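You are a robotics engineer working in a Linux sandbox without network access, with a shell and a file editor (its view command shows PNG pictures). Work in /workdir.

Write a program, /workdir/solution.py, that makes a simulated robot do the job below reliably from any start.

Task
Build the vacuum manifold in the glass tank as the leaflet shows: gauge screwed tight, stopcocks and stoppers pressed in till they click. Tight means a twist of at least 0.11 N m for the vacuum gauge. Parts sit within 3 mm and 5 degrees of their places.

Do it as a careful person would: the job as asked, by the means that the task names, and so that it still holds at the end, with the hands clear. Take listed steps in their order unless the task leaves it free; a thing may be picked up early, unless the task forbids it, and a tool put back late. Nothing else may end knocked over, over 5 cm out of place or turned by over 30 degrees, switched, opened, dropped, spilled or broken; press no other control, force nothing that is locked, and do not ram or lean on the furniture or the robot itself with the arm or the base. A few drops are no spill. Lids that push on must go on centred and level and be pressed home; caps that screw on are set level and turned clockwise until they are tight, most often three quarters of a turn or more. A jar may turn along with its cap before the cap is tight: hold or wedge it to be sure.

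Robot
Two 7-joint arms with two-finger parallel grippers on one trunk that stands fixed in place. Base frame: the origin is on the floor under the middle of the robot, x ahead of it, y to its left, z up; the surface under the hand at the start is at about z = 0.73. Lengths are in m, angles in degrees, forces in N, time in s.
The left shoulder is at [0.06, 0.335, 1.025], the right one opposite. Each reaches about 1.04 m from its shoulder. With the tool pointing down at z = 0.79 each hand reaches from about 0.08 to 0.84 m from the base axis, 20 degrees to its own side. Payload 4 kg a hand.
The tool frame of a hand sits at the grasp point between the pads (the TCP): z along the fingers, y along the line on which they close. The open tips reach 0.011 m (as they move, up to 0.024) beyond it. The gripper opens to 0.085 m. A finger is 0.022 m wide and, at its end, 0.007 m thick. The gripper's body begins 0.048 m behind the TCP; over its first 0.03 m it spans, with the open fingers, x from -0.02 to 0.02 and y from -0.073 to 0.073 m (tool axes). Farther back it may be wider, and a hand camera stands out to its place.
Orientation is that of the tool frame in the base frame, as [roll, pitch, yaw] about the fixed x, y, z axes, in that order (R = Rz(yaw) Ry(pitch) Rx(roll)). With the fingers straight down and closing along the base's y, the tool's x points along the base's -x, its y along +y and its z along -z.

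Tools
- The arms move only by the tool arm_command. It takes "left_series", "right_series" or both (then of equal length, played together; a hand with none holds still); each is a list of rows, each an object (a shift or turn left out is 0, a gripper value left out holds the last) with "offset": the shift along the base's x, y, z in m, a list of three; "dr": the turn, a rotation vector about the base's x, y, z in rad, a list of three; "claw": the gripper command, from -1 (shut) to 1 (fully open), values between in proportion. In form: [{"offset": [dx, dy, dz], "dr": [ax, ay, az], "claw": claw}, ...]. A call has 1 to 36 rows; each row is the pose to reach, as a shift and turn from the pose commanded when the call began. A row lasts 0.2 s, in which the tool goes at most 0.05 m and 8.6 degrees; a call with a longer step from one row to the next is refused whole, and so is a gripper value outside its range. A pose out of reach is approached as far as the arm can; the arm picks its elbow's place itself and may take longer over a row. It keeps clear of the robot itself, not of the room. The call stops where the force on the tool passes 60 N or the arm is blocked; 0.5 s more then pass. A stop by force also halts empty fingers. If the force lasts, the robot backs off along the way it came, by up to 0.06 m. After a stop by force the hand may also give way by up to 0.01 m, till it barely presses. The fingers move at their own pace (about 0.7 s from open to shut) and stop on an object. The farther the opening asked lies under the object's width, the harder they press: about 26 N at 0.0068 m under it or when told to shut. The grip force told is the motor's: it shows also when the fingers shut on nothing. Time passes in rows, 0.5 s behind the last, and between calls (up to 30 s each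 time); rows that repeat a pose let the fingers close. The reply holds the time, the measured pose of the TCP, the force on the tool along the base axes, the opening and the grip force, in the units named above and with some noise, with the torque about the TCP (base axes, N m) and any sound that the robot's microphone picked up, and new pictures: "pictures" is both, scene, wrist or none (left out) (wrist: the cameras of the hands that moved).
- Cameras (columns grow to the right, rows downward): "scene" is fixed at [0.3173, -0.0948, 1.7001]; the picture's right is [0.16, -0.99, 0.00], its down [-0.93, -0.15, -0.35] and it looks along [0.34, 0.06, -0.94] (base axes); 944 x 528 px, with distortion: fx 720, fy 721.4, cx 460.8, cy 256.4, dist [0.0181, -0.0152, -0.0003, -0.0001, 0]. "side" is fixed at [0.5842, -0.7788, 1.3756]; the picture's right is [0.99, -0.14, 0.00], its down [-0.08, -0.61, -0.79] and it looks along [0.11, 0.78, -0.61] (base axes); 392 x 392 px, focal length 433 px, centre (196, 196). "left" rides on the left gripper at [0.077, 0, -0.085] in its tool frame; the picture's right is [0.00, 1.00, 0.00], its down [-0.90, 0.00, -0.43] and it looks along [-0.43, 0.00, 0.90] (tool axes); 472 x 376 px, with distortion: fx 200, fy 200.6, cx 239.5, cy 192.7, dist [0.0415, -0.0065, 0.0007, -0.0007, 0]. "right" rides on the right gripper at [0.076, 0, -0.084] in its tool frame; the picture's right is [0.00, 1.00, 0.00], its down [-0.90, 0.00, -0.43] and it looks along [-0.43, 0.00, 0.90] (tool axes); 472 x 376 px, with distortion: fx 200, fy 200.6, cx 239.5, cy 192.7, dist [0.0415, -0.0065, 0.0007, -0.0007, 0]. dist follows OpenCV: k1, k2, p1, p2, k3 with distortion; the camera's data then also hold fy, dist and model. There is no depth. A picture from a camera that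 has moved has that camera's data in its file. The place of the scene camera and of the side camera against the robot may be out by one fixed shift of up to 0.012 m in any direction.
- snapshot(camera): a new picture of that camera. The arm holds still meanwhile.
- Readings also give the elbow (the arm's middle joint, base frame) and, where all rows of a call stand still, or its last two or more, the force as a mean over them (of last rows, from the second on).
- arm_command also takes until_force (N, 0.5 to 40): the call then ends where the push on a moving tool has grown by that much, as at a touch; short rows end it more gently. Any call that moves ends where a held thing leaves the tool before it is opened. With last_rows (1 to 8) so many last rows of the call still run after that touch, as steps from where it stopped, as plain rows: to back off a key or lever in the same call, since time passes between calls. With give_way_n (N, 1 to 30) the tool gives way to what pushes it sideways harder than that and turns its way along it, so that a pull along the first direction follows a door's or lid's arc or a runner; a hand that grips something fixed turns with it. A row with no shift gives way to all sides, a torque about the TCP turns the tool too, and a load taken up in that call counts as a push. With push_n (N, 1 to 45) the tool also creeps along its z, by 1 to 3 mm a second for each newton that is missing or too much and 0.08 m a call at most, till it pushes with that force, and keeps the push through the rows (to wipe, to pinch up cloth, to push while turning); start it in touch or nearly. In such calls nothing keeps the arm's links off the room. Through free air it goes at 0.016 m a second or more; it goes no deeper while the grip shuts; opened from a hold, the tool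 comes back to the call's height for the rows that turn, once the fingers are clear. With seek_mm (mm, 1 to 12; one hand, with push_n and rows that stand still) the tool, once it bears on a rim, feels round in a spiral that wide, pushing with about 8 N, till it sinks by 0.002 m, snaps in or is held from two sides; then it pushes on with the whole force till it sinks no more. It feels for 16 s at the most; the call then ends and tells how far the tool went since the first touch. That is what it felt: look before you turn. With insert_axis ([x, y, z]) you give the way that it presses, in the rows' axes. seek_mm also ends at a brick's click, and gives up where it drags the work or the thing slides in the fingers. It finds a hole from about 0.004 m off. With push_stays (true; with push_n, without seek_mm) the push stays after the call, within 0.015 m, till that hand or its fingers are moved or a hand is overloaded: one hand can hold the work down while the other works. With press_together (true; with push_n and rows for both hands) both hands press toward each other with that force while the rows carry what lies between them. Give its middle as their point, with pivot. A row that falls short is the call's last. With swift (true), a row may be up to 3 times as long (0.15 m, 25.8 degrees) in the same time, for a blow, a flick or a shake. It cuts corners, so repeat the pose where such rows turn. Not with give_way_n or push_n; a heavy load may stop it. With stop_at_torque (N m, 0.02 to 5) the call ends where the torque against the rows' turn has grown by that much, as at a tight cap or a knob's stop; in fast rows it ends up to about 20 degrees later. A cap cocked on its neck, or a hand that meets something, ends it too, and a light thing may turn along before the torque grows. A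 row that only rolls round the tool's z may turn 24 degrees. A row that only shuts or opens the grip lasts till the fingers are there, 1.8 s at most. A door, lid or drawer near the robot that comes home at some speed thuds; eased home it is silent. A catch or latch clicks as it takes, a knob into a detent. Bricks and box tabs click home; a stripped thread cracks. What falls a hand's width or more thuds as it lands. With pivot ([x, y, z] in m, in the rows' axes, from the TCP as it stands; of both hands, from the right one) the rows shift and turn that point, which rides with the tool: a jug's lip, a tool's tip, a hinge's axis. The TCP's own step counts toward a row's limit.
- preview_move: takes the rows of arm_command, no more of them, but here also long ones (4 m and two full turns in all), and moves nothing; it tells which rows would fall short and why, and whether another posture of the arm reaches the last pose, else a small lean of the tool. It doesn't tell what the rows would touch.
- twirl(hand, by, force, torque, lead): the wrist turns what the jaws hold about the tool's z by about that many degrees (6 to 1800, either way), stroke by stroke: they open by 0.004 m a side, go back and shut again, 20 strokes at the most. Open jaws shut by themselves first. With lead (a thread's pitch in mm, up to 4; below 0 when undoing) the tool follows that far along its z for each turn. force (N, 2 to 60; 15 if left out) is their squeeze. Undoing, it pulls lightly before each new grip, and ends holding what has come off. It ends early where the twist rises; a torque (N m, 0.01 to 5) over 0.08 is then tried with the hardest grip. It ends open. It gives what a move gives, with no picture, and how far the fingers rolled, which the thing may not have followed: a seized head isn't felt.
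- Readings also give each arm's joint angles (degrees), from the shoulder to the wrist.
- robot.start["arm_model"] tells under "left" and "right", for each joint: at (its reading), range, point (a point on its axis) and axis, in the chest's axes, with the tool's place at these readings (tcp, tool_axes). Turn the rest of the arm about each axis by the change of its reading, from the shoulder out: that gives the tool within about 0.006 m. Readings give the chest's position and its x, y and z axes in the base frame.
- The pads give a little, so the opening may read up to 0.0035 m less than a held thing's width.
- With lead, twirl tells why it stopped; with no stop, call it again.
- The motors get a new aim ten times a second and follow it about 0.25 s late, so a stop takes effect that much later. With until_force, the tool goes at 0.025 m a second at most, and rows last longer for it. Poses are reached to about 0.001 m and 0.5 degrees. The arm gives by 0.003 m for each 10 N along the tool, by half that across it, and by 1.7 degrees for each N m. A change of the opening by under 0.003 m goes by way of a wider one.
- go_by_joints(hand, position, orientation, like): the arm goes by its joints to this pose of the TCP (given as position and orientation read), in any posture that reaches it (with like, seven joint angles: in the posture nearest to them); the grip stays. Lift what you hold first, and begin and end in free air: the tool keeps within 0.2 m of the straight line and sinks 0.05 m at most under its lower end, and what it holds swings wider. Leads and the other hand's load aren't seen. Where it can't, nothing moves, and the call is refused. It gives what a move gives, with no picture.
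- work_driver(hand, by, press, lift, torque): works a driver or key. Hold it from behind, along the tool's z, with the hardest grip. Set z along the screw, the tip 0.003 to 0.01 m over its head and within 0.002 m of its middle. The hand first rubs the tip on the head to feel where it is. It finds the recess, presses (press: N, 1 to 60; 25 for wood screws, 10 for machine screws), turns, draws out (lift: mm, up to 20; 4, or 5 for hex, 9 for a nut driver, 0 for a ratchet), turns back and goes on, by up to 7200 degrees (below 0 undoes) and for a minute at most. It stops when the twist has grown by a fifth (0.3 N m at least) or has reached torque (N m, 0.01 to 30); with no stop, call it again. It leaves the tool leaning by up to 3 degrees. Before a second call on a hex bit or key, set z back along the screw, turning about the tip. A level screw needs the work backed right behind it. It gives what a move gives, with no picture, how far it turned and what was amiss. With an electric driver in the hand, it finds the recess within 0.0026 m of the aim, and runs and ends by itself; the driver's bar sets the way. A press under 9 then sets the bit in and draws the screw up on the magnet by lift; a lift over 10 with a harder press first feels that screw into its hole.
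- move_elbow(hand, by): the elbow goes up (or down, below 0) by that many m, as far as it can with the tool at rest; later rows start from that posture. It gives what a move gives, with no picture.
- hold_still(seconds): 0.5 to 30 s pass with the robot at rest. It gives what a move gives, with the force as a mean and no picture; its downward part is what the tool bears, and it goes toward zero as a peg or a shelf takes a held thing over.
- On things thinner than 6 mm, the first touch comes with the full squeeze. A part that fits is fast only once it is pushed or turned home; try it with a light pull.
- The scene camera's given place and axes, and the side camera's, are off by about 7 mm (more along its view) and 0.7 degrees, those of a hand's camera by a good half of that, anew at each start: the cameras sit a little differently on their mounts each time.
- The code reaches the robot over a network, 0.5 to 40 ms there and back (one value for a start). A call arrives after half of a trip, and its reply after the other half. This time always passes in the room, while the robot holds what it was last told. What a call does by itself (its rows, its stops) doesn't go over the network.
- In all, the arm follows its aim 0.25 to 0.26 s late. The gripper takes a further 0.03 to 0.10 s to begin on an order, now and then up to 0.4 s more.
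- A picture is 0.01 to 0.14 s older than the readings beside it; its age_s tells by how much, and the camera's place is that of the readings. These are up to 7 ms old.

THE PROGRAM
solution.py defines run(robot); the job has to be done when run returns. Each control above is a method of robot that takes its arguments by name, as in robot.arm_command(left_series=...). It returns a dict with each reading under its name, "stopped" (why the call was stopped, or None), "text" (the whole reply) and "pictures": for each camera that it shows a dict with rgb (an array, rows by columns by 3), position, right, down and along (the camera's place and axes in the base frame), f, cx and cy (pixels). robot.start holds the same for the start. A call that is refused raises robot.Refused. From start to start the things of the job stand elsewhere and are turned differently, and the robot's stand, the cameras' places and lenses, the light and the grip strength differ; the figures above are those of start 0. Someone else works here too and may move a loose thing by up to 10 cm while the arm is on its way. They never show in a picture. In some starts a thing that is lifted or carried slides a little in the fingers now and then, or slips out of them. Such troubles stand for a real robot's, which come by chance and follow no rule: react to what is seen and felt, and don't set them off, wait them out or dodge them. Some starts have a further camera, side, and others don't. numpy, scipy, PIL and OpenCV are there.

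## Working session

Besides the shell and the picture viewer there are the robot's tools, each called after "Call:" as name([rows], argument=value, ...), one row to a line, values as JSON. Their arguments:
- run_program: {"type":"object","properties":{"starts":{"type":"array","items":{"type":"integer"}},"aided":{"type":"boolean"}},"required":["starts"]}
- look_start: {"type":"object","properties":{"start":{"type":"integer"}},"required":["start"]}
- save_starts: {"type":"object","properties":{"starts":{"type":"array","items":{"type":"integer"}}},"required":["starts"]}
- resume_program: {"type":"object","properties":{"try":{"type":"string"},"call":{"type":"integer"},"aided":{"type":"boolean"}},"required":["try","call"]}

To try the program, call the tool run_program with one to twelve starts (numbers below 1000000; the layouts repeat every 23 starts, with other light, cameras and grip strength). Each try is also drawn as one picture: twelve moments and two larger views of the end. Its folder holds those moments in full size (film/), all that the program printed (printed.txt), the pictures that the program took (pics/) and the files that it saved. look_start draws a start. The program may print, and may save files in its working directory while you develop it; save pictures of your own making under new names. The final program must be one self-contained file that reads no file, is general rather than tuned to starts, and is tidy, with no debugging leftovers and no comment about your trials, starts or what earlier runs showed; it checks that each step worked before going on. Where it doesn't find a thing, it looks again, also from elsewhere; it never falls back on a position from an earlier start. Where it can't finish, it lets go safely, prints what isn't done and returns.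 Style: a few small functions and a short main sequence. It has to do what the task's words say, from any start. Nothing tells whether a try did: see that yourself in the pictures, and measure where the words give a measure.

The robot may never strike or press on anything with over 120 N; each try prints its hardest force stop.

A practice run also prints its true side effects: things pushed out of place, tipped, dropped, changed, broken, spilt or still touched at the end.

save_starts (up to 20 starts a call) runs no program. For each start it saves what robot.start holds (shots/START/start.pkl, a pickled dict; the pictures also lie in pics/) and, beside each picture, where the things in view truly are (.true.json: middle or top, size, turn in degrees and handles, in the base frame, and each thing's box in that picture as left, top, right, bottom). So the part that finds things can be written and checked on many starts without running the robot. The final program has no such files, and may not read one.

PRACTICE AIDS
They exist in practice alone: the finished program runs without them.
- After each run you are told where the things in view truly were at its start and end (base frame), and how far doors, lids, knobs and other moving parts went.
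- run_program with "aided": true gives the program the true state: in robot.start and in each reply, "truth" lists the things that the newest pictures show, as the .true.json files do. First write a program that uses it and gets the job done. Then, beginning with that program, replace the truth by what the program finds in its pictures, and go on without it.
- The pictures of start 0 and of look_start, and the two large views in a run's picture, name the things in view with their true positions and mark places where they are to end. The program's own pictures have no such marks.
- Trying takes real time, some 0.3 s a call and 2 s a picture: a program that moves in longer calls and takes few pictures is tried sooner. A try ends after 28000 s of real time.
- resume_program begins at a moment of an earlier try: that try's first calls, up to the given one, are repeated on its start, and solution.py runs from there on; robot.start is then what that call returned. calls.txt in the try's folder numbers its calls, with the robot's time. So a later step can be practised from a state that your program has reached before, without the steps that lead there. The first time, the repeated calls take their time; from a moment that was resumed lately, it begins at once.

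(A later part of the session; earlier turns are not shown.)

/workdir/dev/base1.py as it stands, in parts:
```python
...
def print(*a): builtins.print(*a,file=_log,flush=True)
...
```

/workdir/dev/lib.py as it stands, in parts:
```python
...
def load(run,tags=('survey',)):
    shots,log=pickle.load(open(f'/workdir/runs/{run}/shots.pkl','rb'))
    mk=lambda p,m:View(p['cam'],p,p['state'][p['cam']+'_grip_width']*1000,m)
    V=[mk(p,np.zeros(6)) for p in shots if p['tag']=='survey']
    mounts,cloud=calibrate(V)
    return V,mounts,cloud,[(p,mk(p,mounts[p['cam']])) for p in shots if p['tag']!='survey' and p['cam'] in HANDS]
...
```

```bash
cd /workdir; cat dev/base1.py dev/aid.py dev/e6.py dev/tr.py dev/mosaic.py
```

```text
import numpy as np, cv2, time, pickle
from scipy.spatial.transform import Rotation as Rot
import builtins
_log=open('log.txt','w')
def print(*a): builtins.print(*a,file=_log,flush=True)
def unit(v): v=np.asarray(v,float); return v/np.linalg.norm(v)
def rot(v): return Rot.from_rotvec(v).as_matrix()
UP=np.array([0,0,1.]); DOWN=np.diag([-1.,1,-1])
def orient(spin,lean=(0,0)):
    """lean: degrees toward base x,y that the fingers point"""
    return rot(np.radians([lean[1],-lean[0],0]))@rot(UP*np.radians(spin))@DOWN
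def split(R,lo):
    z=R[:,2]; h=np.hypot(z[0],z[1]); lean=z[:2]/max(h,1e-9)*np.degrees(np.arctan2(h,-z[2]))
    M=orient(0,lean).T@R
    return (np.degrees(-np.arctan2(M[1,0],M[0,0]))-lo)%360+lo,lean
LO={'left':-60,'right':-300}
class Bot:
    def __init__(s,robot):
        s.r=robot; s.last=dict(robot.start); s.shots=[]; s.log=[]
    def pose(s,h):
        return np.array(s.last[h+'_position']),Rot.from_euler('xyz',s.last[h+'_orientation'],degrees=True).as_matrix()
    def upd(s,r):
        s.last.update(r); s.log.append({k:v for k,v in r.items() if k not in('pictures','truth')}); return r
    def move(s,h,p,R=None,claw=None,step=0.04,rstep=8,hold=0,quiet=True,**kw):
        p0,R0=s.pose(h); p=np.asarray(p,float); R=R0 if R is None else R
        (s0,l0),(s1,l1)=split(R0,LO[h]),split(R,LO[h])
        n=max(1,int(np.ceil(max(np.linalg.norm(p-p0)/step,(abs(s1-s0)+np.linalg.norm(l1-l0))/rstep))))
        if n+hold>36:
            s.move(h,(p0+p)/2,orient((s0+s1)/2,(l0+l1)/2),claw,step,rstep); return s.move(h,p,R,claw,step,rstep,hold,**kw)
        rows=[]
        for i in range(1,n+1+hold):
            t=min(1,i/n)
            rows.append({'offset':list((p-p0)*t),'dr':list(Rot.from_matrix(orient(s0+(s1-s0)*t,l0+(l1-l0)*t)@R0.T).as_rotvec())})
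        if claw is not None: rows[0]['claw']=claw
        r=s.upd(s.r.arm_command(**{h+'_series':rows},**kw))
        pm,Rm=s.pose(h); e=(pm-p)*1000; er=np.degrees(Rot.from_matrix(Rm@R.T).as_rotvec())
        ex=[l for l in r['text'].split('\n') if not any(l.startswith(k) for k in('left_','right_','time_s','chest','left joints','right joints'))]
        s.log[-1].update(h=h,target=p,R=R)
        if not quiet or ex or r['stopped']: print(h,'n',n,'e',e.round(1),er.round(1),'q',r[h+'_joint angles'],'el',r[h+'_elbow'][2],'F',r[h+'_ft_force'],r['stopped'] or '',*ex)
        return r
    def snap(s,c,tag=''):
        r=s.upd(s.r.snapshot(camera=c)); pic=r['pictures'][c]
        s.shots.append(dict(pic,tag=tag,cam=c,state={k:v for k,v in s.last.items() if k not in('pictures','text','arm_model')}))
        return pic
    def save(s): pickle.dump((s.shots,s.log),open('shots.pkl','wb'))
CAMP=np.array([0.077,0,-0.085]); CAMR=np.array([[0,1,0],[-0.9026,0,-0.4306],[-0.4306,0,0.9026]]).T
PARK={'left':[0.38,0.52,1.0],'right':[0.38,-0.52,1.0]}
def claw(w): return w/0.0425-1
def tip(w): return 0.011+np.sqrt(0.0575**2-(w/2-0.0057)**2)-0.044
class Aid(Bot):
    def park(s,h):
        p,R=s.pose(h); s.move(h,[p[0],p[1],max(p[2],0.97)]); s.move(h,PARK[h],orient(0))
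    def truth(s):
        s.snap('scene'); s.tr=s.last['truth']
    def th(s,n,i=0):
        t=[t for t in s.tr if n in t['name']][i]; return np.array(t['centre']),t['yaw']
    def show(s,*names):
        for t in s.tr:
            if any(n in t['name'] for n in names): print('   T',t['name'],t['centre'],t['yaw'],t['tilt'],t['foot_top_z'],{k:v for k,v in t.items() if k not in('name','centre','yaw','tilt','foot_top_z','size','box')} or '')
    def fine(s,h,p,R,n=3):
        for i in range(n):
            s.move(h,p,R,hold=1,step=0.02)
            e=s.pose(h)[0]-p
            if np.linalg.norm(e[:2])<0.0003: break
        print('   fine',i,(e*1000).round(2),np.degrees(Rot.from_matrix(s.pose(h)[1]@R.T).as_rotvec()).round(2))
    def grab(s,h,tips,R,w,wo,zup=0.93):
        p=np.array(tips)-R[:,2]*tip(w); s.move(h,[p[0],p[1],0.95],R,claw=claw(wo)); s.move(h,p+UP*0.02,R); s.fine(h,p,R)
        s.move(h,p,R,claw=-1,hold=2); print('width',s.last[h+'_grip_width'],s.last[h+'_grasp_force'],s.last[h+'_position'],s.last[h+'_ft_force'])
        q=s.pose(h)[0]; s.move(h,q+UP*0.05,R,step=0.015); s.move(h,[q[0],q[1],zup],R,hold=2); print('weight',s.last.get(h+'_mean force'),s.last[h+'_grip_width']); return q
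    def rows(s,h,offs,**kw):
        r=s.upd(s.r.arm_command(**{h+'_series':[{'offset':list(o)} for o in offs]},**kw)); s.tell(h,r); return r
    def tell(s,h,r):
        ex=[l for l in r['text'].split('\n') if not any(l.startswith(k) for k in('left_','right_','time_s','chest','left joints','right joints','stopped'))]
        print('  t',r['time_s'],'p',r[h+'_position'],r[h+'_orientation'],'F',r[h+'_ft_force'],'M',r[h+'_wrist_torque'],'w',r[h+'_grip_width'],(r['stopped'] or '')[:75],*ex)
    def down(s,h,dz,f=4,step=0.004):
        n=int(np.ceil(dz/step)); return s.rows(h,[-UP*dz*(i+1)/n for i in range(n)],until_force=f)
    def release(s,h,w,tag=''):
        p,R=s.pose(h); s.move(h,p,R,claw=claw(w),hold=1); s.move(h,p+UP*0.03,R,step=0.01,quiet=False); s.snap(h,tag); s.move(h,[p[0],p[1],0.97],R)
def run(robot):
    b=Aid(robot)
    for h,P,R in (('right',np.array([0.64,-0.06,0.93]),orient(0,(25,0))),('left',np.array([0.65,0.10,0.90]),orient(90))):
        b.move(h,P+UP*0.03,R); b.move(h,P,R,hold=1)
        def cmd(offs,**kw):
            b.upd(robot.arm_command(**{h+'_series':[{'offset':list(o)} for o in offs]},**kw)); return b.pose(h)[0]
        def show(tag,L): print(h,tag,' '.join('(%.1f %.1f %.1f)'%tuple(e*1000) for e in L))
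        Z=np.zeros(3)
        show('still',[cmd([Z])-P for i in range(6)])
        show('still3',[cmd([Z]*5)-P for i in range(4)])
        show('corr',[cmd([P-b.pose(h)[0]]*2)-P for i in range(8)])
        show('corr.5',[cmd([0.5*(P-b.pose(h)[0])]*2)-P for i in range(8)])
        show('down2',[cmd([-UP*0.002])-P for i in range(6)]); cmd([UP*0.012])
        show('updown',[cmd([UP*0.008,UP*0.008,UP*0.004,Z])-P for i in range(6)])
        L=[]
        for i in range(8):
            d=P-b.pose(h)[0]; L.append(cmd([d+UP*0.008,d+UP*0.008,d+UP*0.006,d+UP*0.004,d+UP*0.002,d])-P)
        show('updown corr',L)
        show('down1',[cmd([-UP*0.0005,-UP*0.001])-P for i in range(6)]); cmd([UP*0.006])
        L=[]
        for i in range(6):
            d=P-b.pose(h)[0]; L.append(cmd([d+UP*0.008,d+UP*0.008,d+UP*0.006,d+UP*0.004,d+UP*0.002,d])-P); L.append(cmd([-UP*0.002,-UP*0.004],until_force=3)-P)
        show('pairs',L)
        L=[]
        for i in range(8):
            d=P-b.pose(h)[0]; L.append(cmd([d+np.array([np.cos(k*2.4),np.sin(k*2.4),0])*0.003*0.7**k for k in range(7)]+[d])-P)
        show('dither',L)
        b.park(h)
import sys,json,glob
for n in sys.argv[1:]:
    seen=[]
    for f in sorted(glob.glob(f'/workdir/shots/{n}/pics/*.true.json')):
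        for t in json.load(open(f))['things']:
            k=(t['name'],tuple(t['centre']))
            if k not in seen: seen.append(k); print(n,t['name'][-9:],t['centre'],t['yaw'],t['tilt'])
import sys,cv2,numpy as np,glob
def mosaic(files,out,cols=3,scale=1.5,label=True):
    ims=[cv2.imread(f) if isinstance(f,str) else f for f in files]
    h=max(i.shape[0] for i in ims); w=max(i.shape[1] for i in ims); o=[]
    for f,i in zip(files,ims):
        c=np.zeros((h,w,3),np.uint8); c[:i.shape[0],:i.shape[1]]=i
        c=cv2.resize(c,None,fx=scale,fy=scale,interpolation=cv2.INTER_CUBIC)
        if label and isinstance(f,str): cv2.putText(c,f.split('/')[-1][:-4],(4,14),0,0.5,(0,0,255),1)
        o.append(c)
    while len(o)%cols: o.append(o[0]*0)
    cv2.imwrite(out,np.vstack([np.hstack(o[i:i+cols]) for i in range(0,len(o),cols)]))
if __name__=='__main__':
    mosaic(sys.argv[3:],'/workdir/pics/a.png',int(sys.argv[1]),float(sys.argv[2]))
```

View /workdir/start0/pics/000_scene.png

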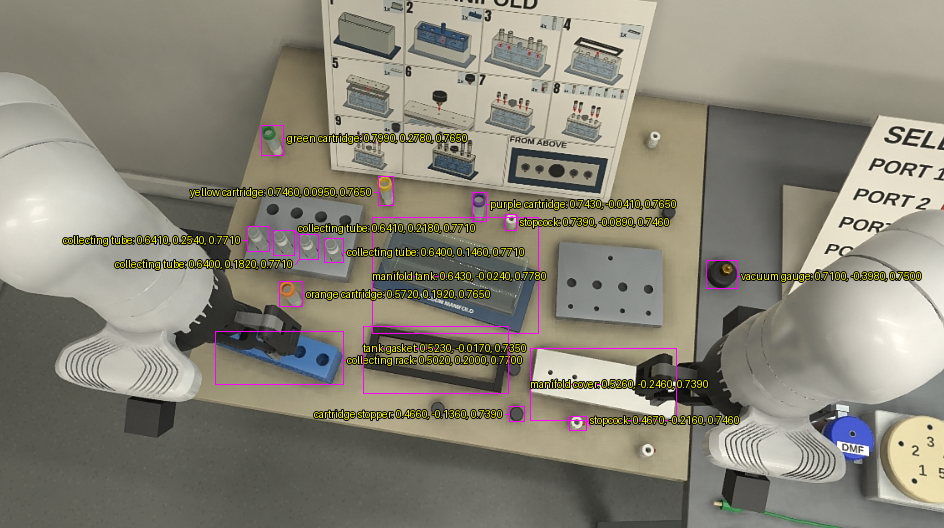

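```bash
cd /workdir; python3 - <<'E'
import pickle,numpy as np
np.set_printoptions(precision=3,suppress=True,linewidth=200)
s=pickle.load(open('shots/0/start.pkl','rb'))
print(s.keys())
print(s['arm_model'])
print(s['text'][:1500])
for n in range(23):
    s=pickle.load(open(f'shots/{n}/start.pkl','rb'))
    print(n,s['left_position'],s['right_position'],s['left_orientation'],s['right_orientation'],s['chest position'],list(s['pictures']))
E
```

```text
dict_keys(['stopped', 'text', 'time_s', 'left_position', 'left_orientation', 'left_ft_force', 'left_wrist_torque', 'left_grip_width', 'left_grasp_force', 'left_joint angles', 'left_elbow', 'right_position', 'right_orientation', 'right_ft_force', 'right_wrist_torque', 'right_grip_width', 'right_grasp_force', 'right_joint angles', 'right_elbow', 'chest position', 'chest axes', 'pictures', 'arm_model'])
{'left': {'at': [-3.48, 19.71, -43.4, 78.86, 13.37, 86.56, 141.05], 'range': [[-175.0, 175.0], [-126.0, 126.0], [-175.0, 175.0], [2.0, 145.0], [-175.0, 175.0], [-117.0, 117.0], [-175.0, 175.0]], 'point': [[0.06, 0.33, -0.1284], [0.0597, 0.3354, 0.0], [0.1301, 0.346, 0.1981], [0.1971, 0.3455, 0.3976], [0.355, 0.2097, 0.3868], [0.4371, 0.143, 0.3806], [0.437, 0.1426, 0.2132]], 'axis': [[0.0, 0.0, -1.0], [-0.0608, 0.9982, 0.0], [0.3367, 0.0205, 0.9414], [0.6015, 0.7645, -0.2317], [0.7759, -0.6282, -0.0586], [0.6292, 0.7772, -0.001], [0.0005, -0.0017, -1.0]], 'slides': [False, False, False, False, False, False, False], 'tcp': [0.4371, 0.1423, 0.0711], 'tool_axes': [[-1.0, 0.0007, -0.0005], [0.0007, 1.0, -0.0017], [0.0005, -0.0017, -1.0]]}, 'right': {'at': [-43.22, 35.62, -84.34, 88.66, 35.47, 87.75, 138.61], 'range': [[-175.0, 175.0], [-126.0, 126.0], [-175.0, 175.0], [2.0, 145.0], [-175.0, 175.0], [-117.0, 117.0], [-175.0, 175.0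]], 'point': [[0.06, -0.33, -0.1284], [0.0563, -0.3339, 0.0], [0.1412, -0.4225, 0.171], [0.2272, -0.5024, 0.3457], [0.3801, -0.3607, 0.3414], [0.4594, -0.2906, 0.3373], [0.4594, -0.2904, 0.1699]], 'axis': [[0.0, 0.0, 1.0], [0.6849, 0.7287, 0.0], [-0.4244, 0.3989, -0.8129], [-0.5219, 0.6259, 0.5796], [-0.7496, -0.6607, 0.0384], [-0.6612, 0.7502, -0.0003], [-0.0008, -0.0003, 1.0]], 'slides': [False, False, False, False, False, False, False], 'tcp': [0.4595, -0.2903, 0.0278], 'tool_axes': [[-1.0, 0.0, -0.0008], [0.0, 1.0, 0.0003], [0.0008, 0.0003, -1.0]]}}
time_s: 0.0
left_position: [0.4369, 0.1424, 1.0959]
left_orientation: [-179.9, 0.0, -180.0]
left_ft_force: [-0.2, -1.1, 0.6]
left_wrist_torque: [0.0, -0.03, -0.01]
left_grip_width: 0.0853
left_grasp_force: 0.1
left_joint angles: [-3.5, 19.7, -43.4, 78.9, 13.4, 86.6, 141.0]
left_elbow: [0.1978, 0.3453, 1.4222]
right_position: [0.4598, -0.29, 1.0526]
right_orientation: [180.0, 0.0, -180.0]
right_ft_force: [-0.2, 0.4, -0.8]
right_wrist_torque: [0.01, -0.03, 0.0]
right_grip_width: 0.0853
right_grasp_force: 0.0
right_joint angles: [-43.2, 35.6, -84.3, 88.7, 35.5, 87.7, 138.6]
right_elbow: [0.2273, -0.5024, 1.374]
chest position: [0.0001, -0.0002, 1.0248]
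chest axes: [[1.0, 0.0004, 0.0], [-0.0004, 1.0, 0.0], [0.0, 0.0, 1.0]]
0 [0.4369, 0.1424, 1.0959] [0.4598, -0.29, 1.0526] [-179.9, 0.0, -180.0] [180.0, 0.0, -180.0] [0.0001, -0.0002, 1.0248] ['scene', 'right', 'left', 'side']
1 [0.5259, 0.3418, 0.9964] [0.4425, -0.125, 1.0992] [-180.0, 0.1, 180.0] [180.0, 0.0, -180.0] [0.0, 0.0001, 1.0248] ['scene', 'right', 'left', 'side']
2 [0.4915, 0.2316, 1.0651] [0.5011, -0.2112, 1.0465] [-180.0, 0.0, 180.0] [179.9, 0.1, -180.0] [-0.0, 0.0001, 1.0247] ['scene', 'right', 'left', 'side']
3 [0.5183, 0.2542, 1.0263] [0.5297, -0.2293, 1.0059] [-180.0, 0.0, 180.0] [180.0, 0.0, 180.0] [0.0001, -0.0001, 1.0248] ['scene', 'right', 'left', 'side']
4 [0.5524, 0.3642, 1.0088] [0.5194, -0.1593, 1.0202] [-179.9, 0.1, 180.0] [179.8, 0.0, -179.9] [0.0001, 0.0, 1.0246] ['scene', 'right', 'left', 'side']
5 [0.5463, 0.3694, 1.0069] [0.5154, -0.1725, 1.0094] [-179.9, 0.0, -180.0] [-180.0, 0.0, -180.0] [0.0001, -0.0001, 1.0247] ['scene', 'right', 'left', 'side']
6 [0.4665, 0.2792, 1.0868] [0.4268, -0.1713, 1.0916] [-180.0, 0.1, -179.9] [180.0, 0.0, 180.0] [0.0001, -0.0002, 1.0246] ['scene', 'right', 'left', 'side']
7 [0.5145, 0.1751, 1.0413] [0.5105, -0.1859, 1.0341] [180.0, 0.0, -180.0] [-180.0, 0.0, -180.0] [0.0001, -0.0001, 1.0249] ['scene', 'right', 'left', 'side']
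8 [0.4231, 0.1801, 1.0656] [0.4424, -0.1257, 1.0406] [180.0, 0.0, -180.0] [180.0, 0.0, -180.0] [0.0001, -0.0001, 1.0249] ['scene', 'right', 'left', 'side']
9 [0.4814, 0.2526, 1.0406] [0.4819, -0.2511, 1.0072] [-180.0, 0.1, -179.9] [180.0, 0.0, 180.0] [-0.0, -0.0001, 1.0249] ['scene', 'right', 'left', 'side']
10 [0.4374, 0.3232, 1.0822] [0.4493, -0.0978, 1.101] [180.0, 0.1, -179.9] [180.0, 0.0, -180.0] [0.0, 0.0, 1.0248] ['scene', 'right', 'left', 'side']
11 [0.4843, 0.2464, 1.0478] [0.4435, -0.1211, 1.0903] [-180.0, 0.0, 180.0] [180.0, 0.0, -180.0] [0.0, 0.0001, 1.0249] ['scene', 'right', 'left', 'side']
12 [0.5114, 0.184, 1.0204] [0.4087, -0.2107, 1.0929] [-180.0, 0.0, -180.0] [-180.0, 0.0, 180.0] [-0.0, -0.0001, 1.0247] ['scene', 'right', 'left', 'side']
13 [0.4318, 0.158, 1.0634] [0.4376, -0.1409, 1.0813] [180.0, 0.0, -180.0] [-180.0, 0.0, 180.0] [-0.0, 0.0001, 1.0248] ['scene', 'right', 'left', 'side']
14 [0.4364, 0.1446, 1.0999] [0.5255, -0.2943, 0.9954] [-180.0, 0.0, 180.0] [180.0, 0.0, -180.0] [0.0001, 0.0001, 1.0249] ['scene', 'right', 'left', 'side']
15 [0.4758, 0.2625, 1.0499] [0.44, -0.1336, 1.0447] [-180.0, 0.0, 180.0] [180.0, 0.0, 180.0] [-0.0, 0.0, 1.0247] ['scene', 'right', 'left', 'side']
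16 [0.5029, 0.2056, 1.0216] [0.4278, -0.1681, 1.0914] [-180.0, 0.0, -180.0] [-180.0, 0.0, 180.0] [-0.0001, -0.0, 1.0247] ['scene', 'right', 'left', 'side']
17 [0.4232, 0.1799, 1.0697] [0.5163, -0.1692, 0.9983] [180.0, 0.0, -180.0] [-180.0, 0.0, 180.0] [0.0, -0.0002, 1.0249] ['scene', 'right', 'left', 'side']
18 [0.4922, 0.2295, 1.0139] [0.4408, -0.1309, 1.0606] [180.0, 0.0, 180.0] [179.9, 0.1, -180.0] [0.0, -0.0, 1.0246] ['scene', 'right', 'left', 'side']
19 [0.507, 0.1957, 1.0263] [0.5084, -0.1924, 1.0393] [-180.0, 0.0, 180.0] [180.0, 0.0, 180.0] [0.0003, 0.0, 1.0248] ['scene', 'right', 'left', 'side']
20 [0.5035, 0.2051, 1.0568] [0.4776, -0.2595, 1.086] [-180.0, 0.1, -180.0] [-180.0, 0.1, 180.0] [-0.0002, 0.0002, 1.0249] ['scene', 'right', 'left', 'side']
21 [0.5309, 0.4314, 1.0529] [0.4549, -0.0663, 1.0871] [180.0, 0.1, -180.0] [180.0, 0.0, 180.0] [-0.0, 0.0003, 1.0247] ['scene', 'right', 'left', 'side']
22 [0.5183, 0.1629, 1.0074] [0.4887, -0.2377, 0.996] [-180.0, 0.0, -180.0] [179.9, 0.1, 180.0] [-0.0001, 0.0001, 1.0248] ['scene', 'right', 'left', 'side']
```

```bash
cd /workdir; python3 - <<'E'
import cv2,numpy as np,glob
def m(ns,out):
    ims=[]
    for n in ns:
        f=glob.glob(f'shots/{n}/pics/*scene.png')[0]; im=cv2.imread(f)[0:528,150:850].copy(); cv2.putText(im,str(n),(10,40),0,1.3,(0,0,255),3); ims.append(im)
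    cv2.imwrite(out,np.vstack([np.hstack(ims[i:i+3]) for i in range(0,len(ims),3)]))
m([3,4,5,7,19,22],'pics/a.png')
m([14,18,20,21,9,17],'pics/b.png')
E
```

```text
(no output)
```

View /workdir/pics/a.png

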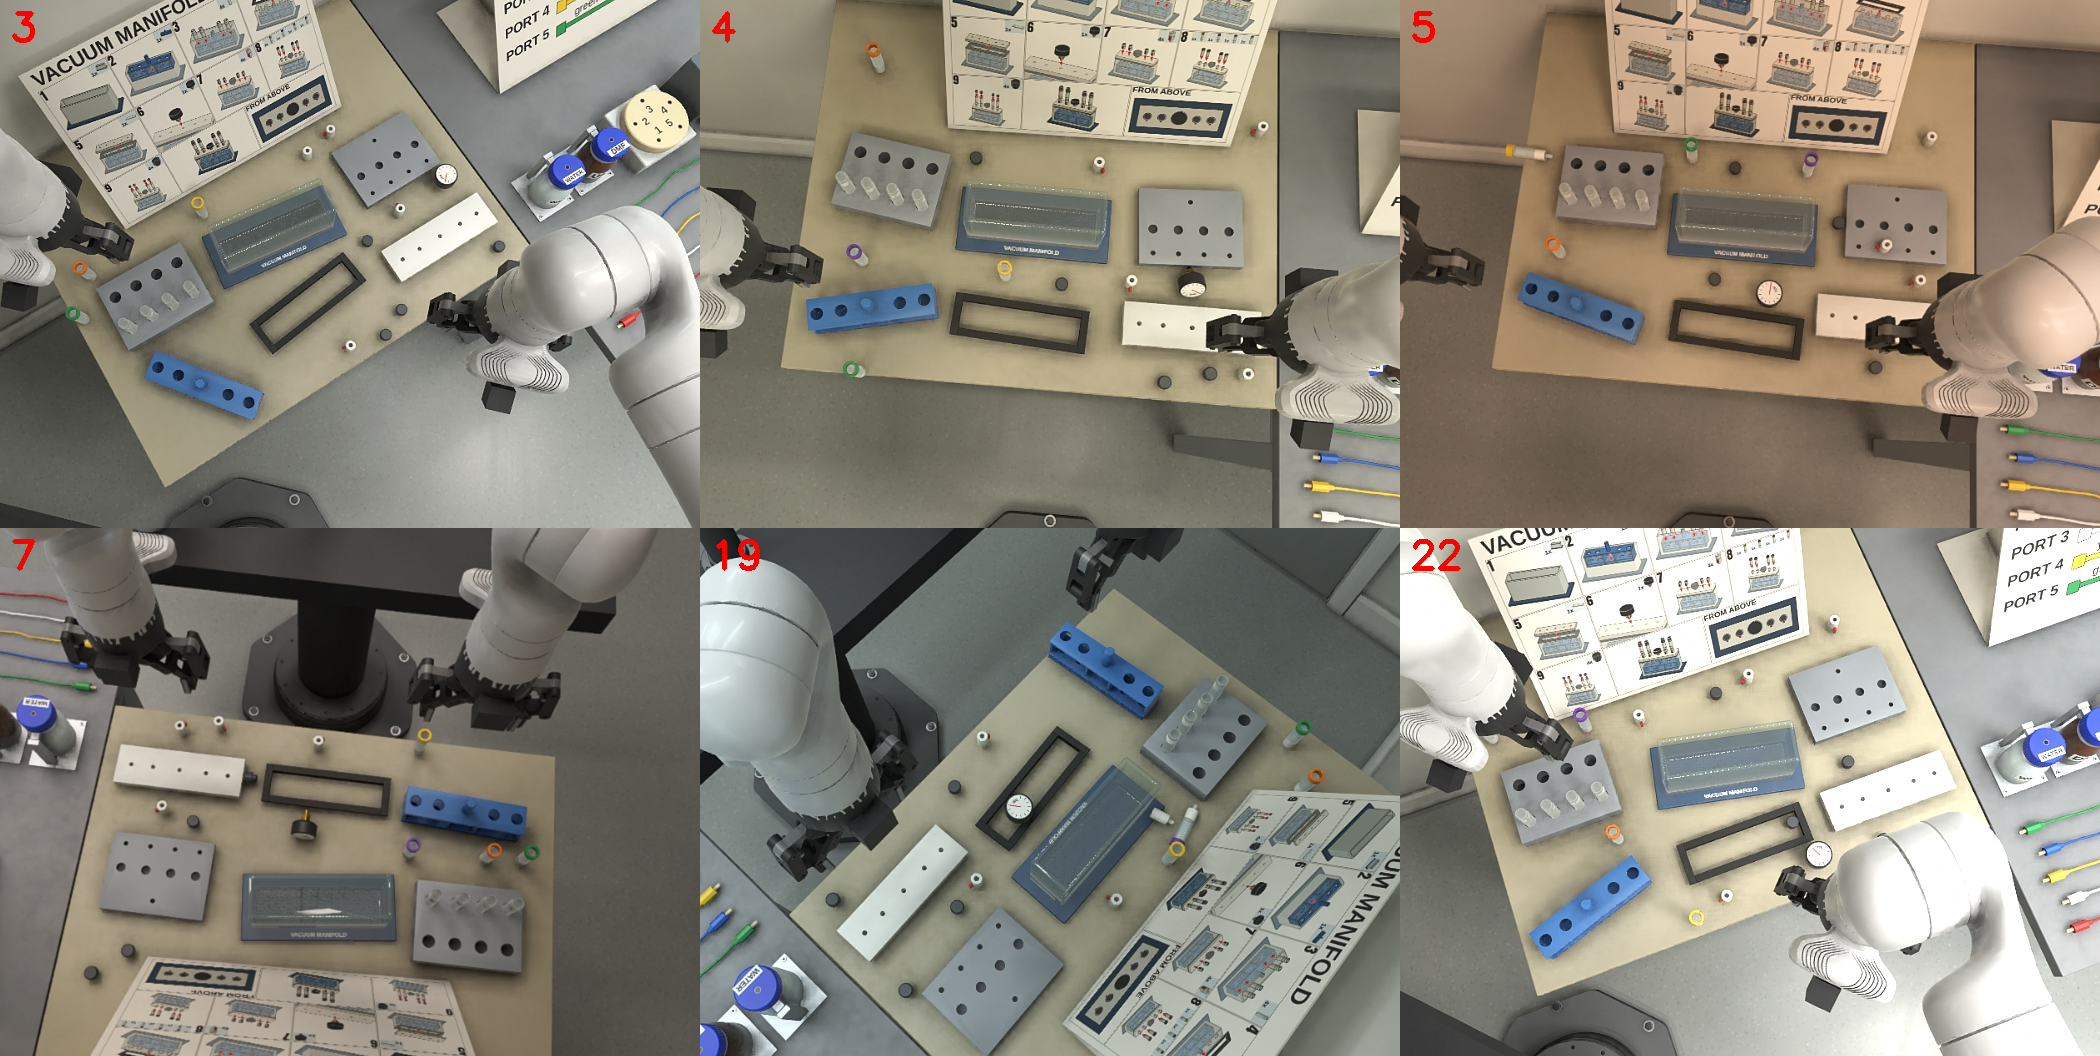

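View /workdir/pics/b.png

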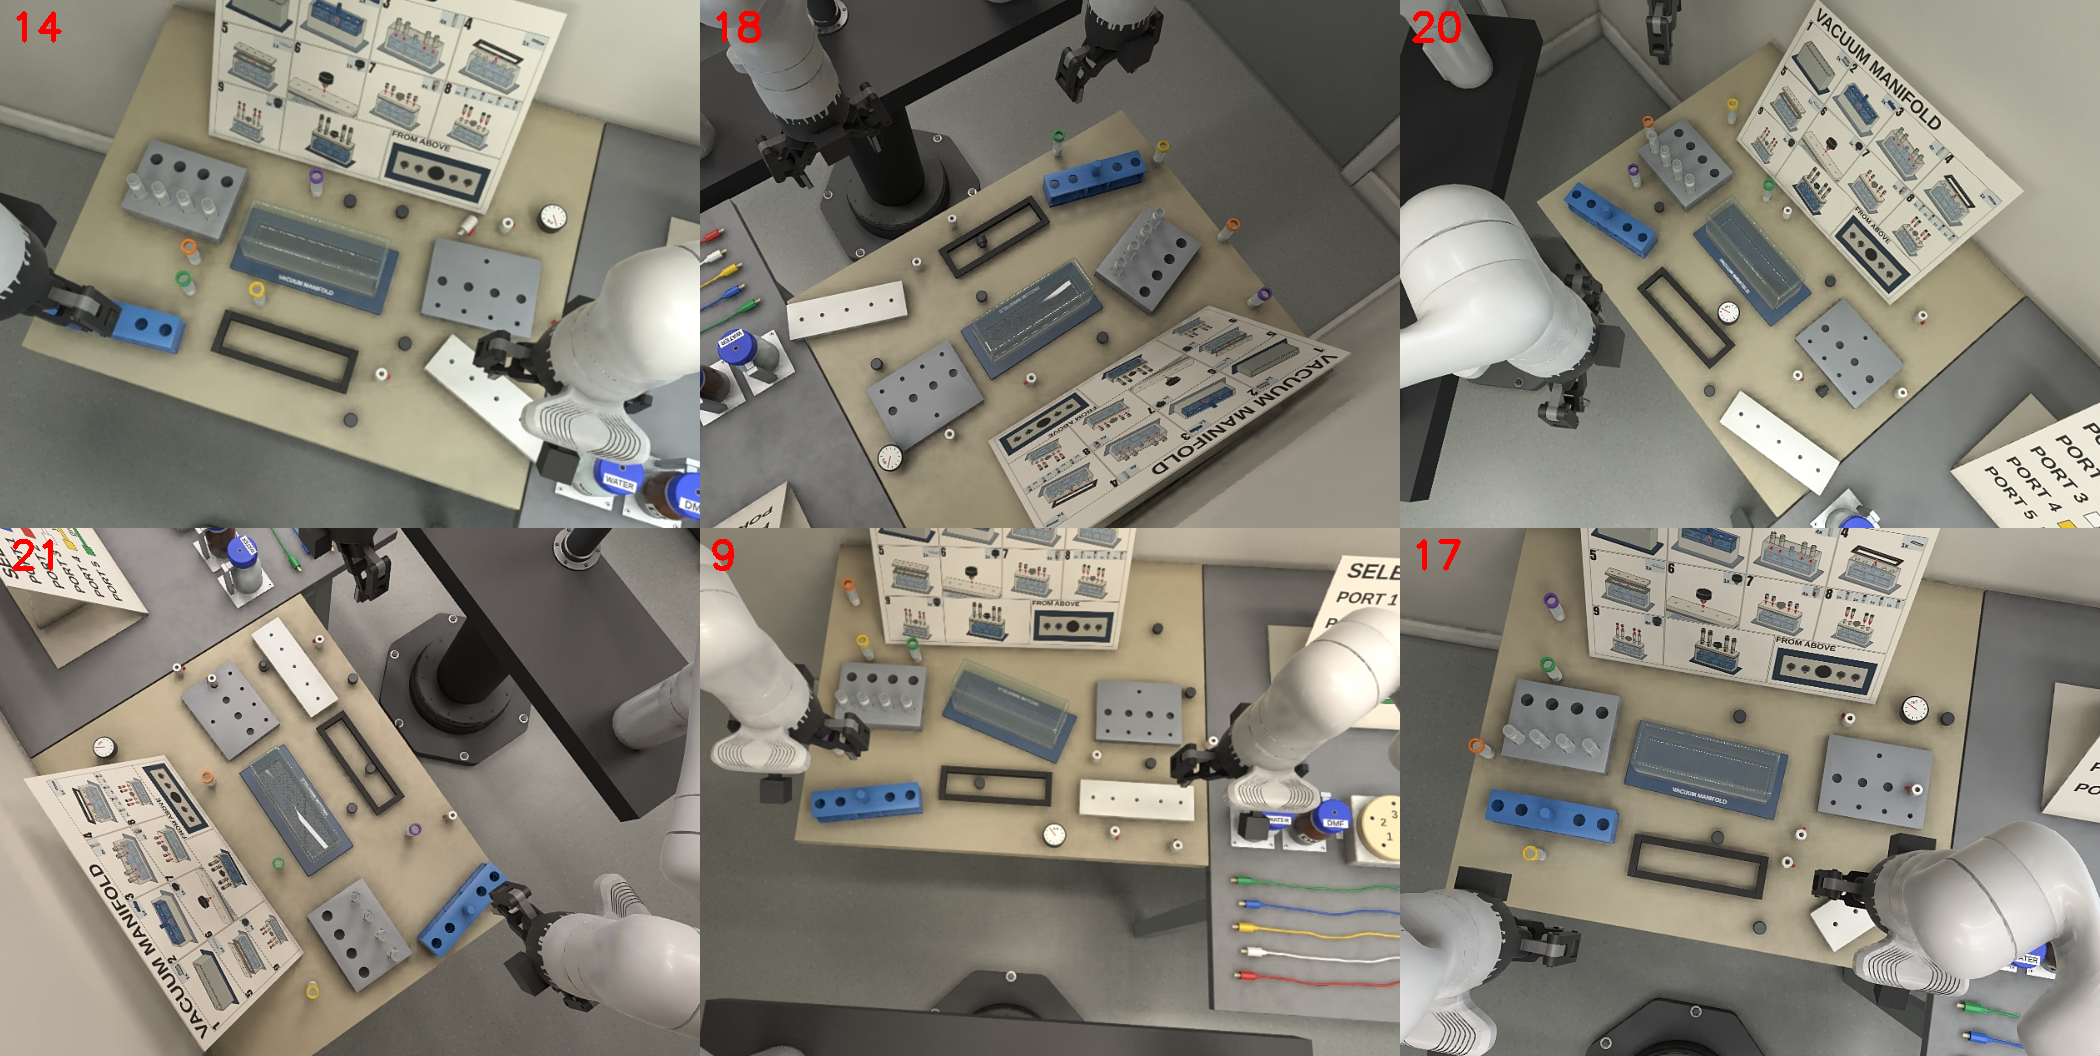

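```bash
cd /workdir; ls runs; cat runs/017_start6/log.txt | cut -c1-260; python3 dev/tr.py 5 | grep -i -E "cartridge|tank"; for n in $(seq 0 22); do python3 dev/tr.py $n | grep "fold tank"; done
```

```text
003_start6
004_start6
005_start0
005_start19
005_start3
005_start7
006_start0
006_start14
006_start18
006_start19
006_start22
006_start3
006_start4
006_start5
006_start7
007_start6
008_start6
009_start6
010_start6
011_start6
012_start6
013_start6
014_start6
015_start6
016_start6
017_start6
right still (0.1 1.3 1.0) (0.1 1.3 1.0) (0.1 1.3 1.0) (0.1 1.3 1.0) (0.1 1.3 1.0) (0.1 1.3 1.0)
right still3 (0.1 1.3 1.0) (0.1 1.3 1.0) (0.1 1.3 1.0) (0.1 1.3 1.0)
right corr (0.9 -1.1 -1.4) (-0.2 0.1 -0.4) (0.5 0.0 0.4) (-0.7 0.2 0.2) (0.4 -1.1 -0.8) (-0.6 -0.1 0.2) (0.5 0.0 -0.6) (0.7 -0.1 0.5)
right corr.5 (0.6 -0.1 0.4) (-0.5 0.9 0.4) (-0.5 0.9 0.4) (0.6 0.0 -0.9) (0.5 -0.1 1.4) (0.7 -0.1 0.3) (0.3 -0.3 -1.0) (0.3 -0.3 -0.9)
right down2 (0.4 0.0 -1.9) (-0.5 -0.1 -4.4) (-0.4 0.1 -5.6) (-0.5 0.0 -7.4) (-0.5 0.2 -9.8) (0.5 -0.1 -10.8)
right updown (-1.0 -0.6 0.0) (-1.6 1.1 -2.2) (-0.9 0.6 -1.6) (-0.4 -0.2 -0.5) (-0.3 0.9 -1.4) (-0.6 0.8 0.0)
right updown corr (0.5 0.6 -0.7) (-0.2 -0.7 1.6) (-0.1 0.0 -0.6) (0.6 -0.3 0.0) (-0.5 -0.8 -1.4) (-0.8 -0.1 0.5) (0.2 0.2 0.7) (0.0 1.3 -0.7)
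right down1 (0.1 1.4 -1.6) (0.0 0.4 -1.6) (-0.1 0.0 -2.6) (-0.1 1.3 -3.9) (0.9 0.1 -5.1) (0.9 1.1 -6.5)
right pairs (-0.4 0.2 0.3) (-0.3 0.3 -4.0) (-1.0 -0.7 -0.2) (-0.7 0.5 -3.6) (-0.6 -0.8 -0.8) (0.3 -0.5 -5.1) (-0.1 -1.2 0.8) (-0.3 -0.8 -3.7) (0.4 0.4 0.2) (0.3 1.0 -3.8) (0.4 -1.0 0.5) (-0.5 -0.6 -4.3)
right dither (0.9 -0.2 0.1) (-0.6 0.5 1.2) (0.0 0.4 -1.3) (0.1 -0.3 -0.3) (0.1 0.0 0.4) (-0.3 -0.1 0.5) (0.7 -0.9 -0.5) (-0.3 0.7 -0.1)
left still (0.9 -3.5 -0.4) (0.9 -3.5 -0.3) (0.9 -3.5 -0.2) (0.9 -3.5 -0.3) (0.9 -3.5 -0.3) (0.9 -3.5 -0.3)
left still3 (0.9 -3.5 -0.3) (0.9 -3.5 -0.3) (0.9 -3.5 -0.3) (0.9 -3.5 -0.3)
left corr (-0.8 0.0 0.2) (0.1 0.0 -0.3) (0.0 1.1 0.0) (-1.1 0.0 0.2) (-0.1 0.0 -0.2) (0.7 0.2 0.8) (-0.6 -0.2 -0.7) (0.6 0.7 0.4)
left corr.5 (-0.5 -0.5 0.6) (0.6 0.8 0.4) (0.1 0.7 0.1) (0.0 -0.3 0.2) (0.0 -0.3 0.3) (0.0 -0.3 0.3) (0.0 0.7 0.0) (0.0 0.6 0.1)
left down2 (0.4 0.4 -2.4) (0.3 -0.6 -3.3) (0.3 0.6 -5.9) (-0.6 0.4 -8.5) (0.5 0.5 -10.2) (0.4 0.4 -12.5)
left updown (-0.2 -0.6 -1.4) (1.1 -0.3 -1.6) (0.1 0.7 -0.8) (-0.2 0.8 -0.7) (-0.7 0.5 -1.1) (-1.4 -0.5 -0.6)
left updown corr (0.9 0.8 0.0) (1.9 -0.1 0.1) (-1.0 0.3 -0.4) (-0.4 -0.9 0.2) (-0.4 0.3 0.1) (0.3 0.6 1.5) (0.6 -1.1 -1.5) (0.0 0.1 0.0)
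left down1 (0.0 0.0 -0.5) (0.9 0.9 -2.1) (0.1 0.2 -2.9) (-0.2 1.4 -4.3) (-0.7 1.3 -4.8) (-2.0 1.1 -5.2)
left pairs (1.0 0.5 -1.0) (1.0 0.1 -4.9) (-0.1 -0.8 0.3) (-0.9 0.3 -4.1) (1.2 -0.6 0.3) (1.7 -2.0 -3.3) (0.5 0.4 0.3) (-0.1 0.4 -3.7) (-0.2 -0.3 -0.8) (0.0 0.0 -4.6) (-0.8 1.6 0.6) (-1.1 0.3 -3.9)
left dither (-0.1 -0.7 0.7) (0.1 1.3 -0.1) (0.4 -1.1 -0.8) (0.2 1.7 -0.1) (-0.9 -0.2 1.3) (0.6 0.6 -1.3) (0.9 -1.7 0.7) (-1.7 0.8 -0.4)
5 fold tank [0.705, 0.027, 0.778] -90.0 0
5 cartridge [0.644, 0.293, 0.765] 46.0 0
5 cartridge [0.809, 0.113, 0.765] 28.0 0
5 cartridge [0.8, -0.062, 0.765] -9.0 0
5 cartridge [0.796, 0.362, 0.738] -5.0 92
0 fold tank [0.643, -0.024, 0.778] -98.0 0
1 fold tank [0.686, 0.151, 0.778] -92.0 0
2 fold tank [0.654, 0.044, 0.778] -86.0 0
3 fold tank [0.662, 0.069, 0.778] -52.0 0
4 fold tank [0.703, 0.084, 0.778] -91.0 0
5 fold tank [0.705, 0.027, 0.778] -90.0 0
6 fold tank [0.655, 0.027, 0.778] -90.0 0
7 fold tank [0.695, 0.036, 0.778] 97.0 0
8 fold tank [0.646, 0.044, 0.778] -89.0 0
9 fold tank [0.662, 0.028, 0.778] 70.0 0
10 fold tank [0.621, 0.089, 0.778] 87.0 0
11 fold tank [0.655, 0.027, 0.778] -90.0 0
12 fold tank [0.633, 0.034, 0.778] 85.0 0
13 fold tank [0.63, 0.008, 0.778] -94.0 0
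14 fold tank [0.656, -0.022, 0.778] -90.0 0
15 fold tank [0.661, 0.074, 0.778] -90.0 0
16 fold tank [0.661, 0.062, 0.778] -85.0 0
17 fold tank [0.657, 0.04, 0.778] -94.0 0
18 fold tank [0.667, 0.011, 0.778] -90.0 0
19 fold tank [0.655, 0.027, 0.778] -90.0 0
20 fold tank [0.656, -0.013, 0.778] -45.0 0
21 fold tank [0.652, 0.118, 0.778] -90.0 0
22 fold tank [0.653, -0.037, 0.778] -57.0 0
```

```bash
cd /workdir; for r in 011 012 013 014 015 016; do echo == $r; cat runs/${r}_start6/log.txt | cut -c1-330 | grep -v "^   T" | tail -14; done
```

```text
== 011
  t 488.4 p [0.6243, -0.042, 0.9068] [-179.7, 25.4, -179.5] F [-0.4, 0.4, -0.6] M [0.01, 0.0, -0.01] w 0.0173 
  t 489.5 p [0.6243, -0.0418, 0.9048] [-179.7, 25.4, -179.5] F [-0.5, -0.4, 0.4] M [0.01, 0.01, -0.01] w 0.0173 
  t 490.6 p [0.6242, -0.0417, 0.9043] [-179.7, 25.4, -179.5] F [0.1, 0.2, 0.8] M [0.01, 0.0, -0.01] w 0.0173 
  t 491.8 p [0.6237, -0.0418, 0.904] [-179.7, 25.4, -179.5] F [-1.4, -0.2, 2.2] M [-0.02, 0.0, 0.01] w 0.0173 
  t 492.9 p [0.6243, -0.0417, 0.9034] [-179.7, 25.4, -179.6] F [-0.7, -0.6, 1.8] M [0.0, -0.03, 0.01] w 0.0173 
  t 494.1 p [0.6238, -0.0414, 0.9028] [-179.7, 25.4, -179.5] F [-0.8, 0.7, 2.3] M [-0.02, -0.03, -0.01] w 0.0173 
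  t 495.2 p [0.6238, -0.0407, 0.9025] [-179.8, 25.5, -179.5] F [-0.4, 0.2, 2.2] M [0.02, 0.0, 0.01] w 0.0173 
  t 496.3 p [0.6243, -0.0408, 0.9023] [-179.8, 25.5, -179.5] F [-0.6, 0.7, 3.4] M [0.0, -0.04, 0.0] w 0.0173 
  t 497.4 p [0.6243, -0.0408, 0.9017] [-179.9, 25.6, -179.5] F [-0.5, 0.9, 3.5] M [-0.03, -0.04, 0.01] w 0.0173 
  t 498.6 p [0.6244, -0.0407, 0.9014] [-179.9, 25.7, -179.4] F [0.0, 0.9, 5.2] M [0.04, -0.03, 0.01] w 0.0173 
  t 499.7 p [0.6246, -0.0396, 0.9011] [-179.9, 25.8, -179.4] F [-0.2, 0.5, 7.6] M [0.03, -0.07, -0.04] w 0.0173 
  t 500.9 p [0.6246, -0.0393, 0.9007] [-180.0, 25.8, -179.4] F [-1.1, 1.2, 6.7] M [0.0, -0.06, 0.04] w 0.0173 
  t 501.8 p [0.6246, -0.0423, 0.9014] [-179.8, 25.4, -179.5] F [0.5, -0.1, 2.1] M [-0.02, -0.02, -0.03] w 0.0173 
right n 1 e [ 0.   0.  -0.2] [-0.1 -0.  -0. ] q [7.2, 47.7, -48.6, 84.9, 65.4, 55.8, 103.6] el 1.312 F [0.0, -0.6, -1.1]  heard: thud
== 012
  t 394.6 p [0.6555, -0.0436, 0.8814] [179.6, -0.1, 90.0] F [-2.1, -2.4, 14.4] M [-0.05, 0.02, 0.01] w 0.0148 
  t 395.7 p [0.6555, -0.0436, 0.8814] [179.7, -0.1, 90.0] F [-0.7, -2.1, 9.1] M [0.0, -0.03, 0.02] w 0.0148 
  t 396.7 p [0.6548, -0.0437, 0.8815] [179.5, -0.1, 90.0] F [0.0, -0.3, 0.7] M [0.02, -0.02, -0.03] w 0.0148 stopped in row 2 (right hand): the force on the tool changed by as much as 
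   fine 2 [ 0.3   0.   -1.49] [-0.  -0.  -0.1]
width 0.019 33.0 [0.5387, 0.3329, 0.805] [0.5, 0.9, 0.7]
weight [-0.42, 0.03, 1.04] 0.019
   fine 2 [0.6 0.2 1. ] [-0.  -0.1 -0.1]
flush at 0.9440000000000001
  t 424.8 p [0.6449, -0.045, 0.9412] [-180.0, 25.1, 179.8] F [-0.3, -0.2, 0.1] M [0.0, 0.0, -0.01] w 0.019 stopped in row 6 (left hand): the force on the tool changed by as much as w
  t 442.6 p [0.6445, -0.0454, 0.9296] [-179.8, 25.9, -177.7] F [-0.3, 0.8, 8.7] M [-0.08, -0.07, -0.02] w 0.0183  the left tool went since the first touch: [-0.0006, -0.0007, -0.0022]
  t 444.3 p [0.6446, -0.045, 0.9296] [-179.5, 25.9, -178.5] F [-0.9, 0.2, 12.3] M [-0.06, -0.06, -0.01] w 0.0183 
  t 445.5 p [0.6447, -0.045, 0.9296] [-179.6, 25.8, -178.5] F [-0.2, -0.2, 11.0] M [-0.05, -0.06, 0.0] w 0.0183 
  t 446.6 p [0.6448, -0.045, 0.9296] [-179.6, 25.8, -178.5] F [0.1, 0.0, 8.1] M [-0.06, -0.15, -0.04] w 0.0183 
  t 447.8 p [0.6451, -0.0451, 0.9299] [-179.9, 25.4, -178.7] F [0.2, -0.2, 1.3] M [-0.01, 0.05, 0.01] w 0.0183 stopped in row 3 (left hand): the force on the tool changed by as much as w
== 013
  t 473.0 p [0.6464, -0.0428, 0.9615] [179.9, 24.9, 179.7] F [0.1, -0.5, 1.6] M [0.0, -0.02, 0.0] w 0.0177 stopped in row 6 (right hand): the force on the tool changed by as much as 
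   fine 2 [-0.7 -0.1  0.4] [0.09 0.1  0.24]
flush at 0.9619000000000001 [0.003, 0, 0]
  t 478.0 p [0.6446, -0.0444, 0.9547] [180.0, 24.7, -179.7] F [-0.8, 0.6, 0.7] M [-0.01, 0.06, -0.01] w 0.0177 stopped in row 8 (right hand): the force on the tool changed by as much as  heard: snap
  t 479.2 p [0.6444, -0.0444, 0.9545] [-180.0, 25.3, -179.7] F [-1.7, 0.3, 2.6] M [0.02, 0.04, -0.03] w 0.0177 
  t 480.4 p [0.6452, -0.0439, 0.9542] [180.0, 25.7, -179.7] F [-0.7, -0.4, 6.7] M [0.01, -0.02, 0.0] w 0.0177  heard: pop
  t 481.5 p [0.6456, -0.0445, 0.9544] [179.9, 25.4, -179.7] F [-0.3, 0.1, 5.1] M [0.0, -0.08, 0.0] w 0.0177 
  t 482.6 p [0.6458, -0.0438, 0.9546] [-179.9, 25.3, -179.7] F [0.1, 0.4, 0.8] M [-0.03, -0.05, 0.04] w 0.0177 
  t 483.8 p [0.6464, -0.0448, 0.9577] [180.0, 25.2, -179.7] F [0.5, -0.3, -0.9] M [0.03, 0.04, -0.04] w 0.0177 
  t 484.9 p [0.6451, -0.0437, 0.9606] [-180.0, 25.3, -179.7] F [-0.4, -0.3, -0.2] M [-0.02, -0.01, -0.01] w 0.0177 
  t 486.1 p [0.6457, -0.0436, 0.9634] [180.0, 25.2, -179.7] F [1.2, -0.1, -0.7] M [-0.03, 0.0, 0.0] w 0.0177 
  t 487.2 p [0.6457, -0.0447, 0.9657] [180.0, 25.2, -179.7] F [-0.3, -0.4, 0.3] M [0.03, 0.01, 0.02] w 0.0177 
  t 488.3 p [0.6458, -0.0449, 0.9689] [180.0, 25.2, -179.7] F [0.1, -0.8, -0.5] M [0.01, 0.02, 0.0] w 0.0177 
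  t 491.2 p [0.6455, -0.0441, 0.9546] [180.0, 25.2, -179.7] F [-0.5, 0.5, 0.5] M [0.02, -0.07, 0.02] w 0.0177 stopped in row 10 (right hand): the force on the tool changed by as much as
== 014
  t 527.3 p [0.6566, -0.0441, 0.8861] [179.8, -0.2, 89.9] F [-0.4, 0.7, -0.3] M [-0.02, 0.01, 0.02] w 0.0148  heard: pop
push
  t 528.5 p [0.656, -0.0443, 0.8823] [179.9, -0.2, 89.9] F [-0.1, -1.1, -1.0] M [-0.01, 0.03, 0.01] w 0.0148 stopped in row 3 (right hand): the force on the tool changed by as much as  heard: snap
  t 529.6 p [0.6562, -0.0443, 0.8823] [-180.0, -0.2, 90.0] F [-2.4, -1.2, 1.1] M [0.01, 0.16, -0.02] w 0.0148 
  t 530.8 p [0.656, -0.0444, 0.8823] [179.9, -0.3, 90.0] F [-1.0, 1.9, 3.7] M [0.0, 0.1, 0.01] w 0.0148 
  t 531.9 p [0.6561, -0.0443, 0.8822] [179.8, -0.3, 89.9] F [-1.9, -0.9, 6.6] M [-0.02, 0.19, -0.01] w 0.0148 
  t 533.0 p [0.6561, -0.0443, 0.8822] [179.8, -0.3, 89.9] F [-1.7, 0.1, 7.3] M [-0.05, 0.15, 0.03] w 0.0148 
pull
  t 534.2 p [0.6561, -0.0443, 0.8822] [179.8, -0.3, 89.9] F [-1.1, -1.0, 5.2] M [-0.03, 0.1, 0.03] w 0.0148 
  t 535.4 p [0.6561, -0.0443, 0.8822] [179.8, -0.3, 89.9] F [-1.6, -0.8, 2.2] M [-0.04, 0.09, 0.04] w 0.0148 
  t 536.5 p [0.6563, -0.0443, 0.8822] [180.0, -0.2, 90.0] F [-3.3, -1.2, 0.6] M [-0.01, 0.09, 0.02] w 0.0148 
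  t 537.6 p [0.6564, -0.0443, 0.8823] [180.0, -0.2, 90.0] F [-1.1, -0.1, -1.5] M [0.04, 0.09, 0.02] w 0.0148 
  t 538.8 p [0.6567, -0.0442, 0.8847] [-179.9, -0.1, 90.0] F [-2.2, -0.2, -2.7] M [-0.07, 0.17, -0.01] w 0.0148 
  t 539.9 p [0.6573, -0.0445, 0.8885] [180.0, -0.1, 89.9] F [-1.7, 0.5, -0.2] M [0.01, 0.05, -0.03] w 0.0148  heard: pop
== 015
   fine 2 [ 0.01 -0.3   0.09] [-0.09  0.2   0.06]
  t 507.5 p [0.6447, -0.0433, 0.9545] [-179.9, 25.3, -179.8] F [0.1, -0.4, -0.1] M [-0.02, 0.02, 0.01] w 0.0177 
  t 509.6 p [0.6447, -0.0436, 0.9544] [-179.8, 25.4, -179.8] F [-1.0, -0.7, 3.6] M [-0.03, 0.05, -0.03] w 0.0177  heard: snap
      mean [-0.67, -0.69, 2.97]
== 016
   fine 2 [ 0.51 -0.2   0.19] [ 0.   0.2 -0.1]
  t 462.8 p [0.6452, -0.0442, 0.9343] [-180.0, 24.8, 179.9] F [-0.6, 0.5, -0.1] M [-0.03, 0.04, 0.01] w 0.0185 
side
  t 464.3 p [0.6461, -0.044, 0.9353] [180.0, 24.7, -180.0] F [-0.3, 0.0, 0.1] M [-0.03, 0.03, 0.02] w 0.0185 
      mean [-0.28, -0.7, 0.26]
  t 465.8 p [0.6464, -0.044, 0.9354] [-179.9, 25.0, -180.0] F [-0.9, 0.2, -0.8] M [-0.03, 0.1, -0.03] w 0.0185 
      mean [-0.93, -0.34, 0.14]
  t 467.4 p [0.6482, -0.0439, 0.9357] [-179.9, 25.1, 180.0] F [-0.7, -0.4, 1.1] M [-0.01, 0.05, -0.01] w 0.0185  heard: pop
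      mean [-0.63, -0.06, 0.92]
```

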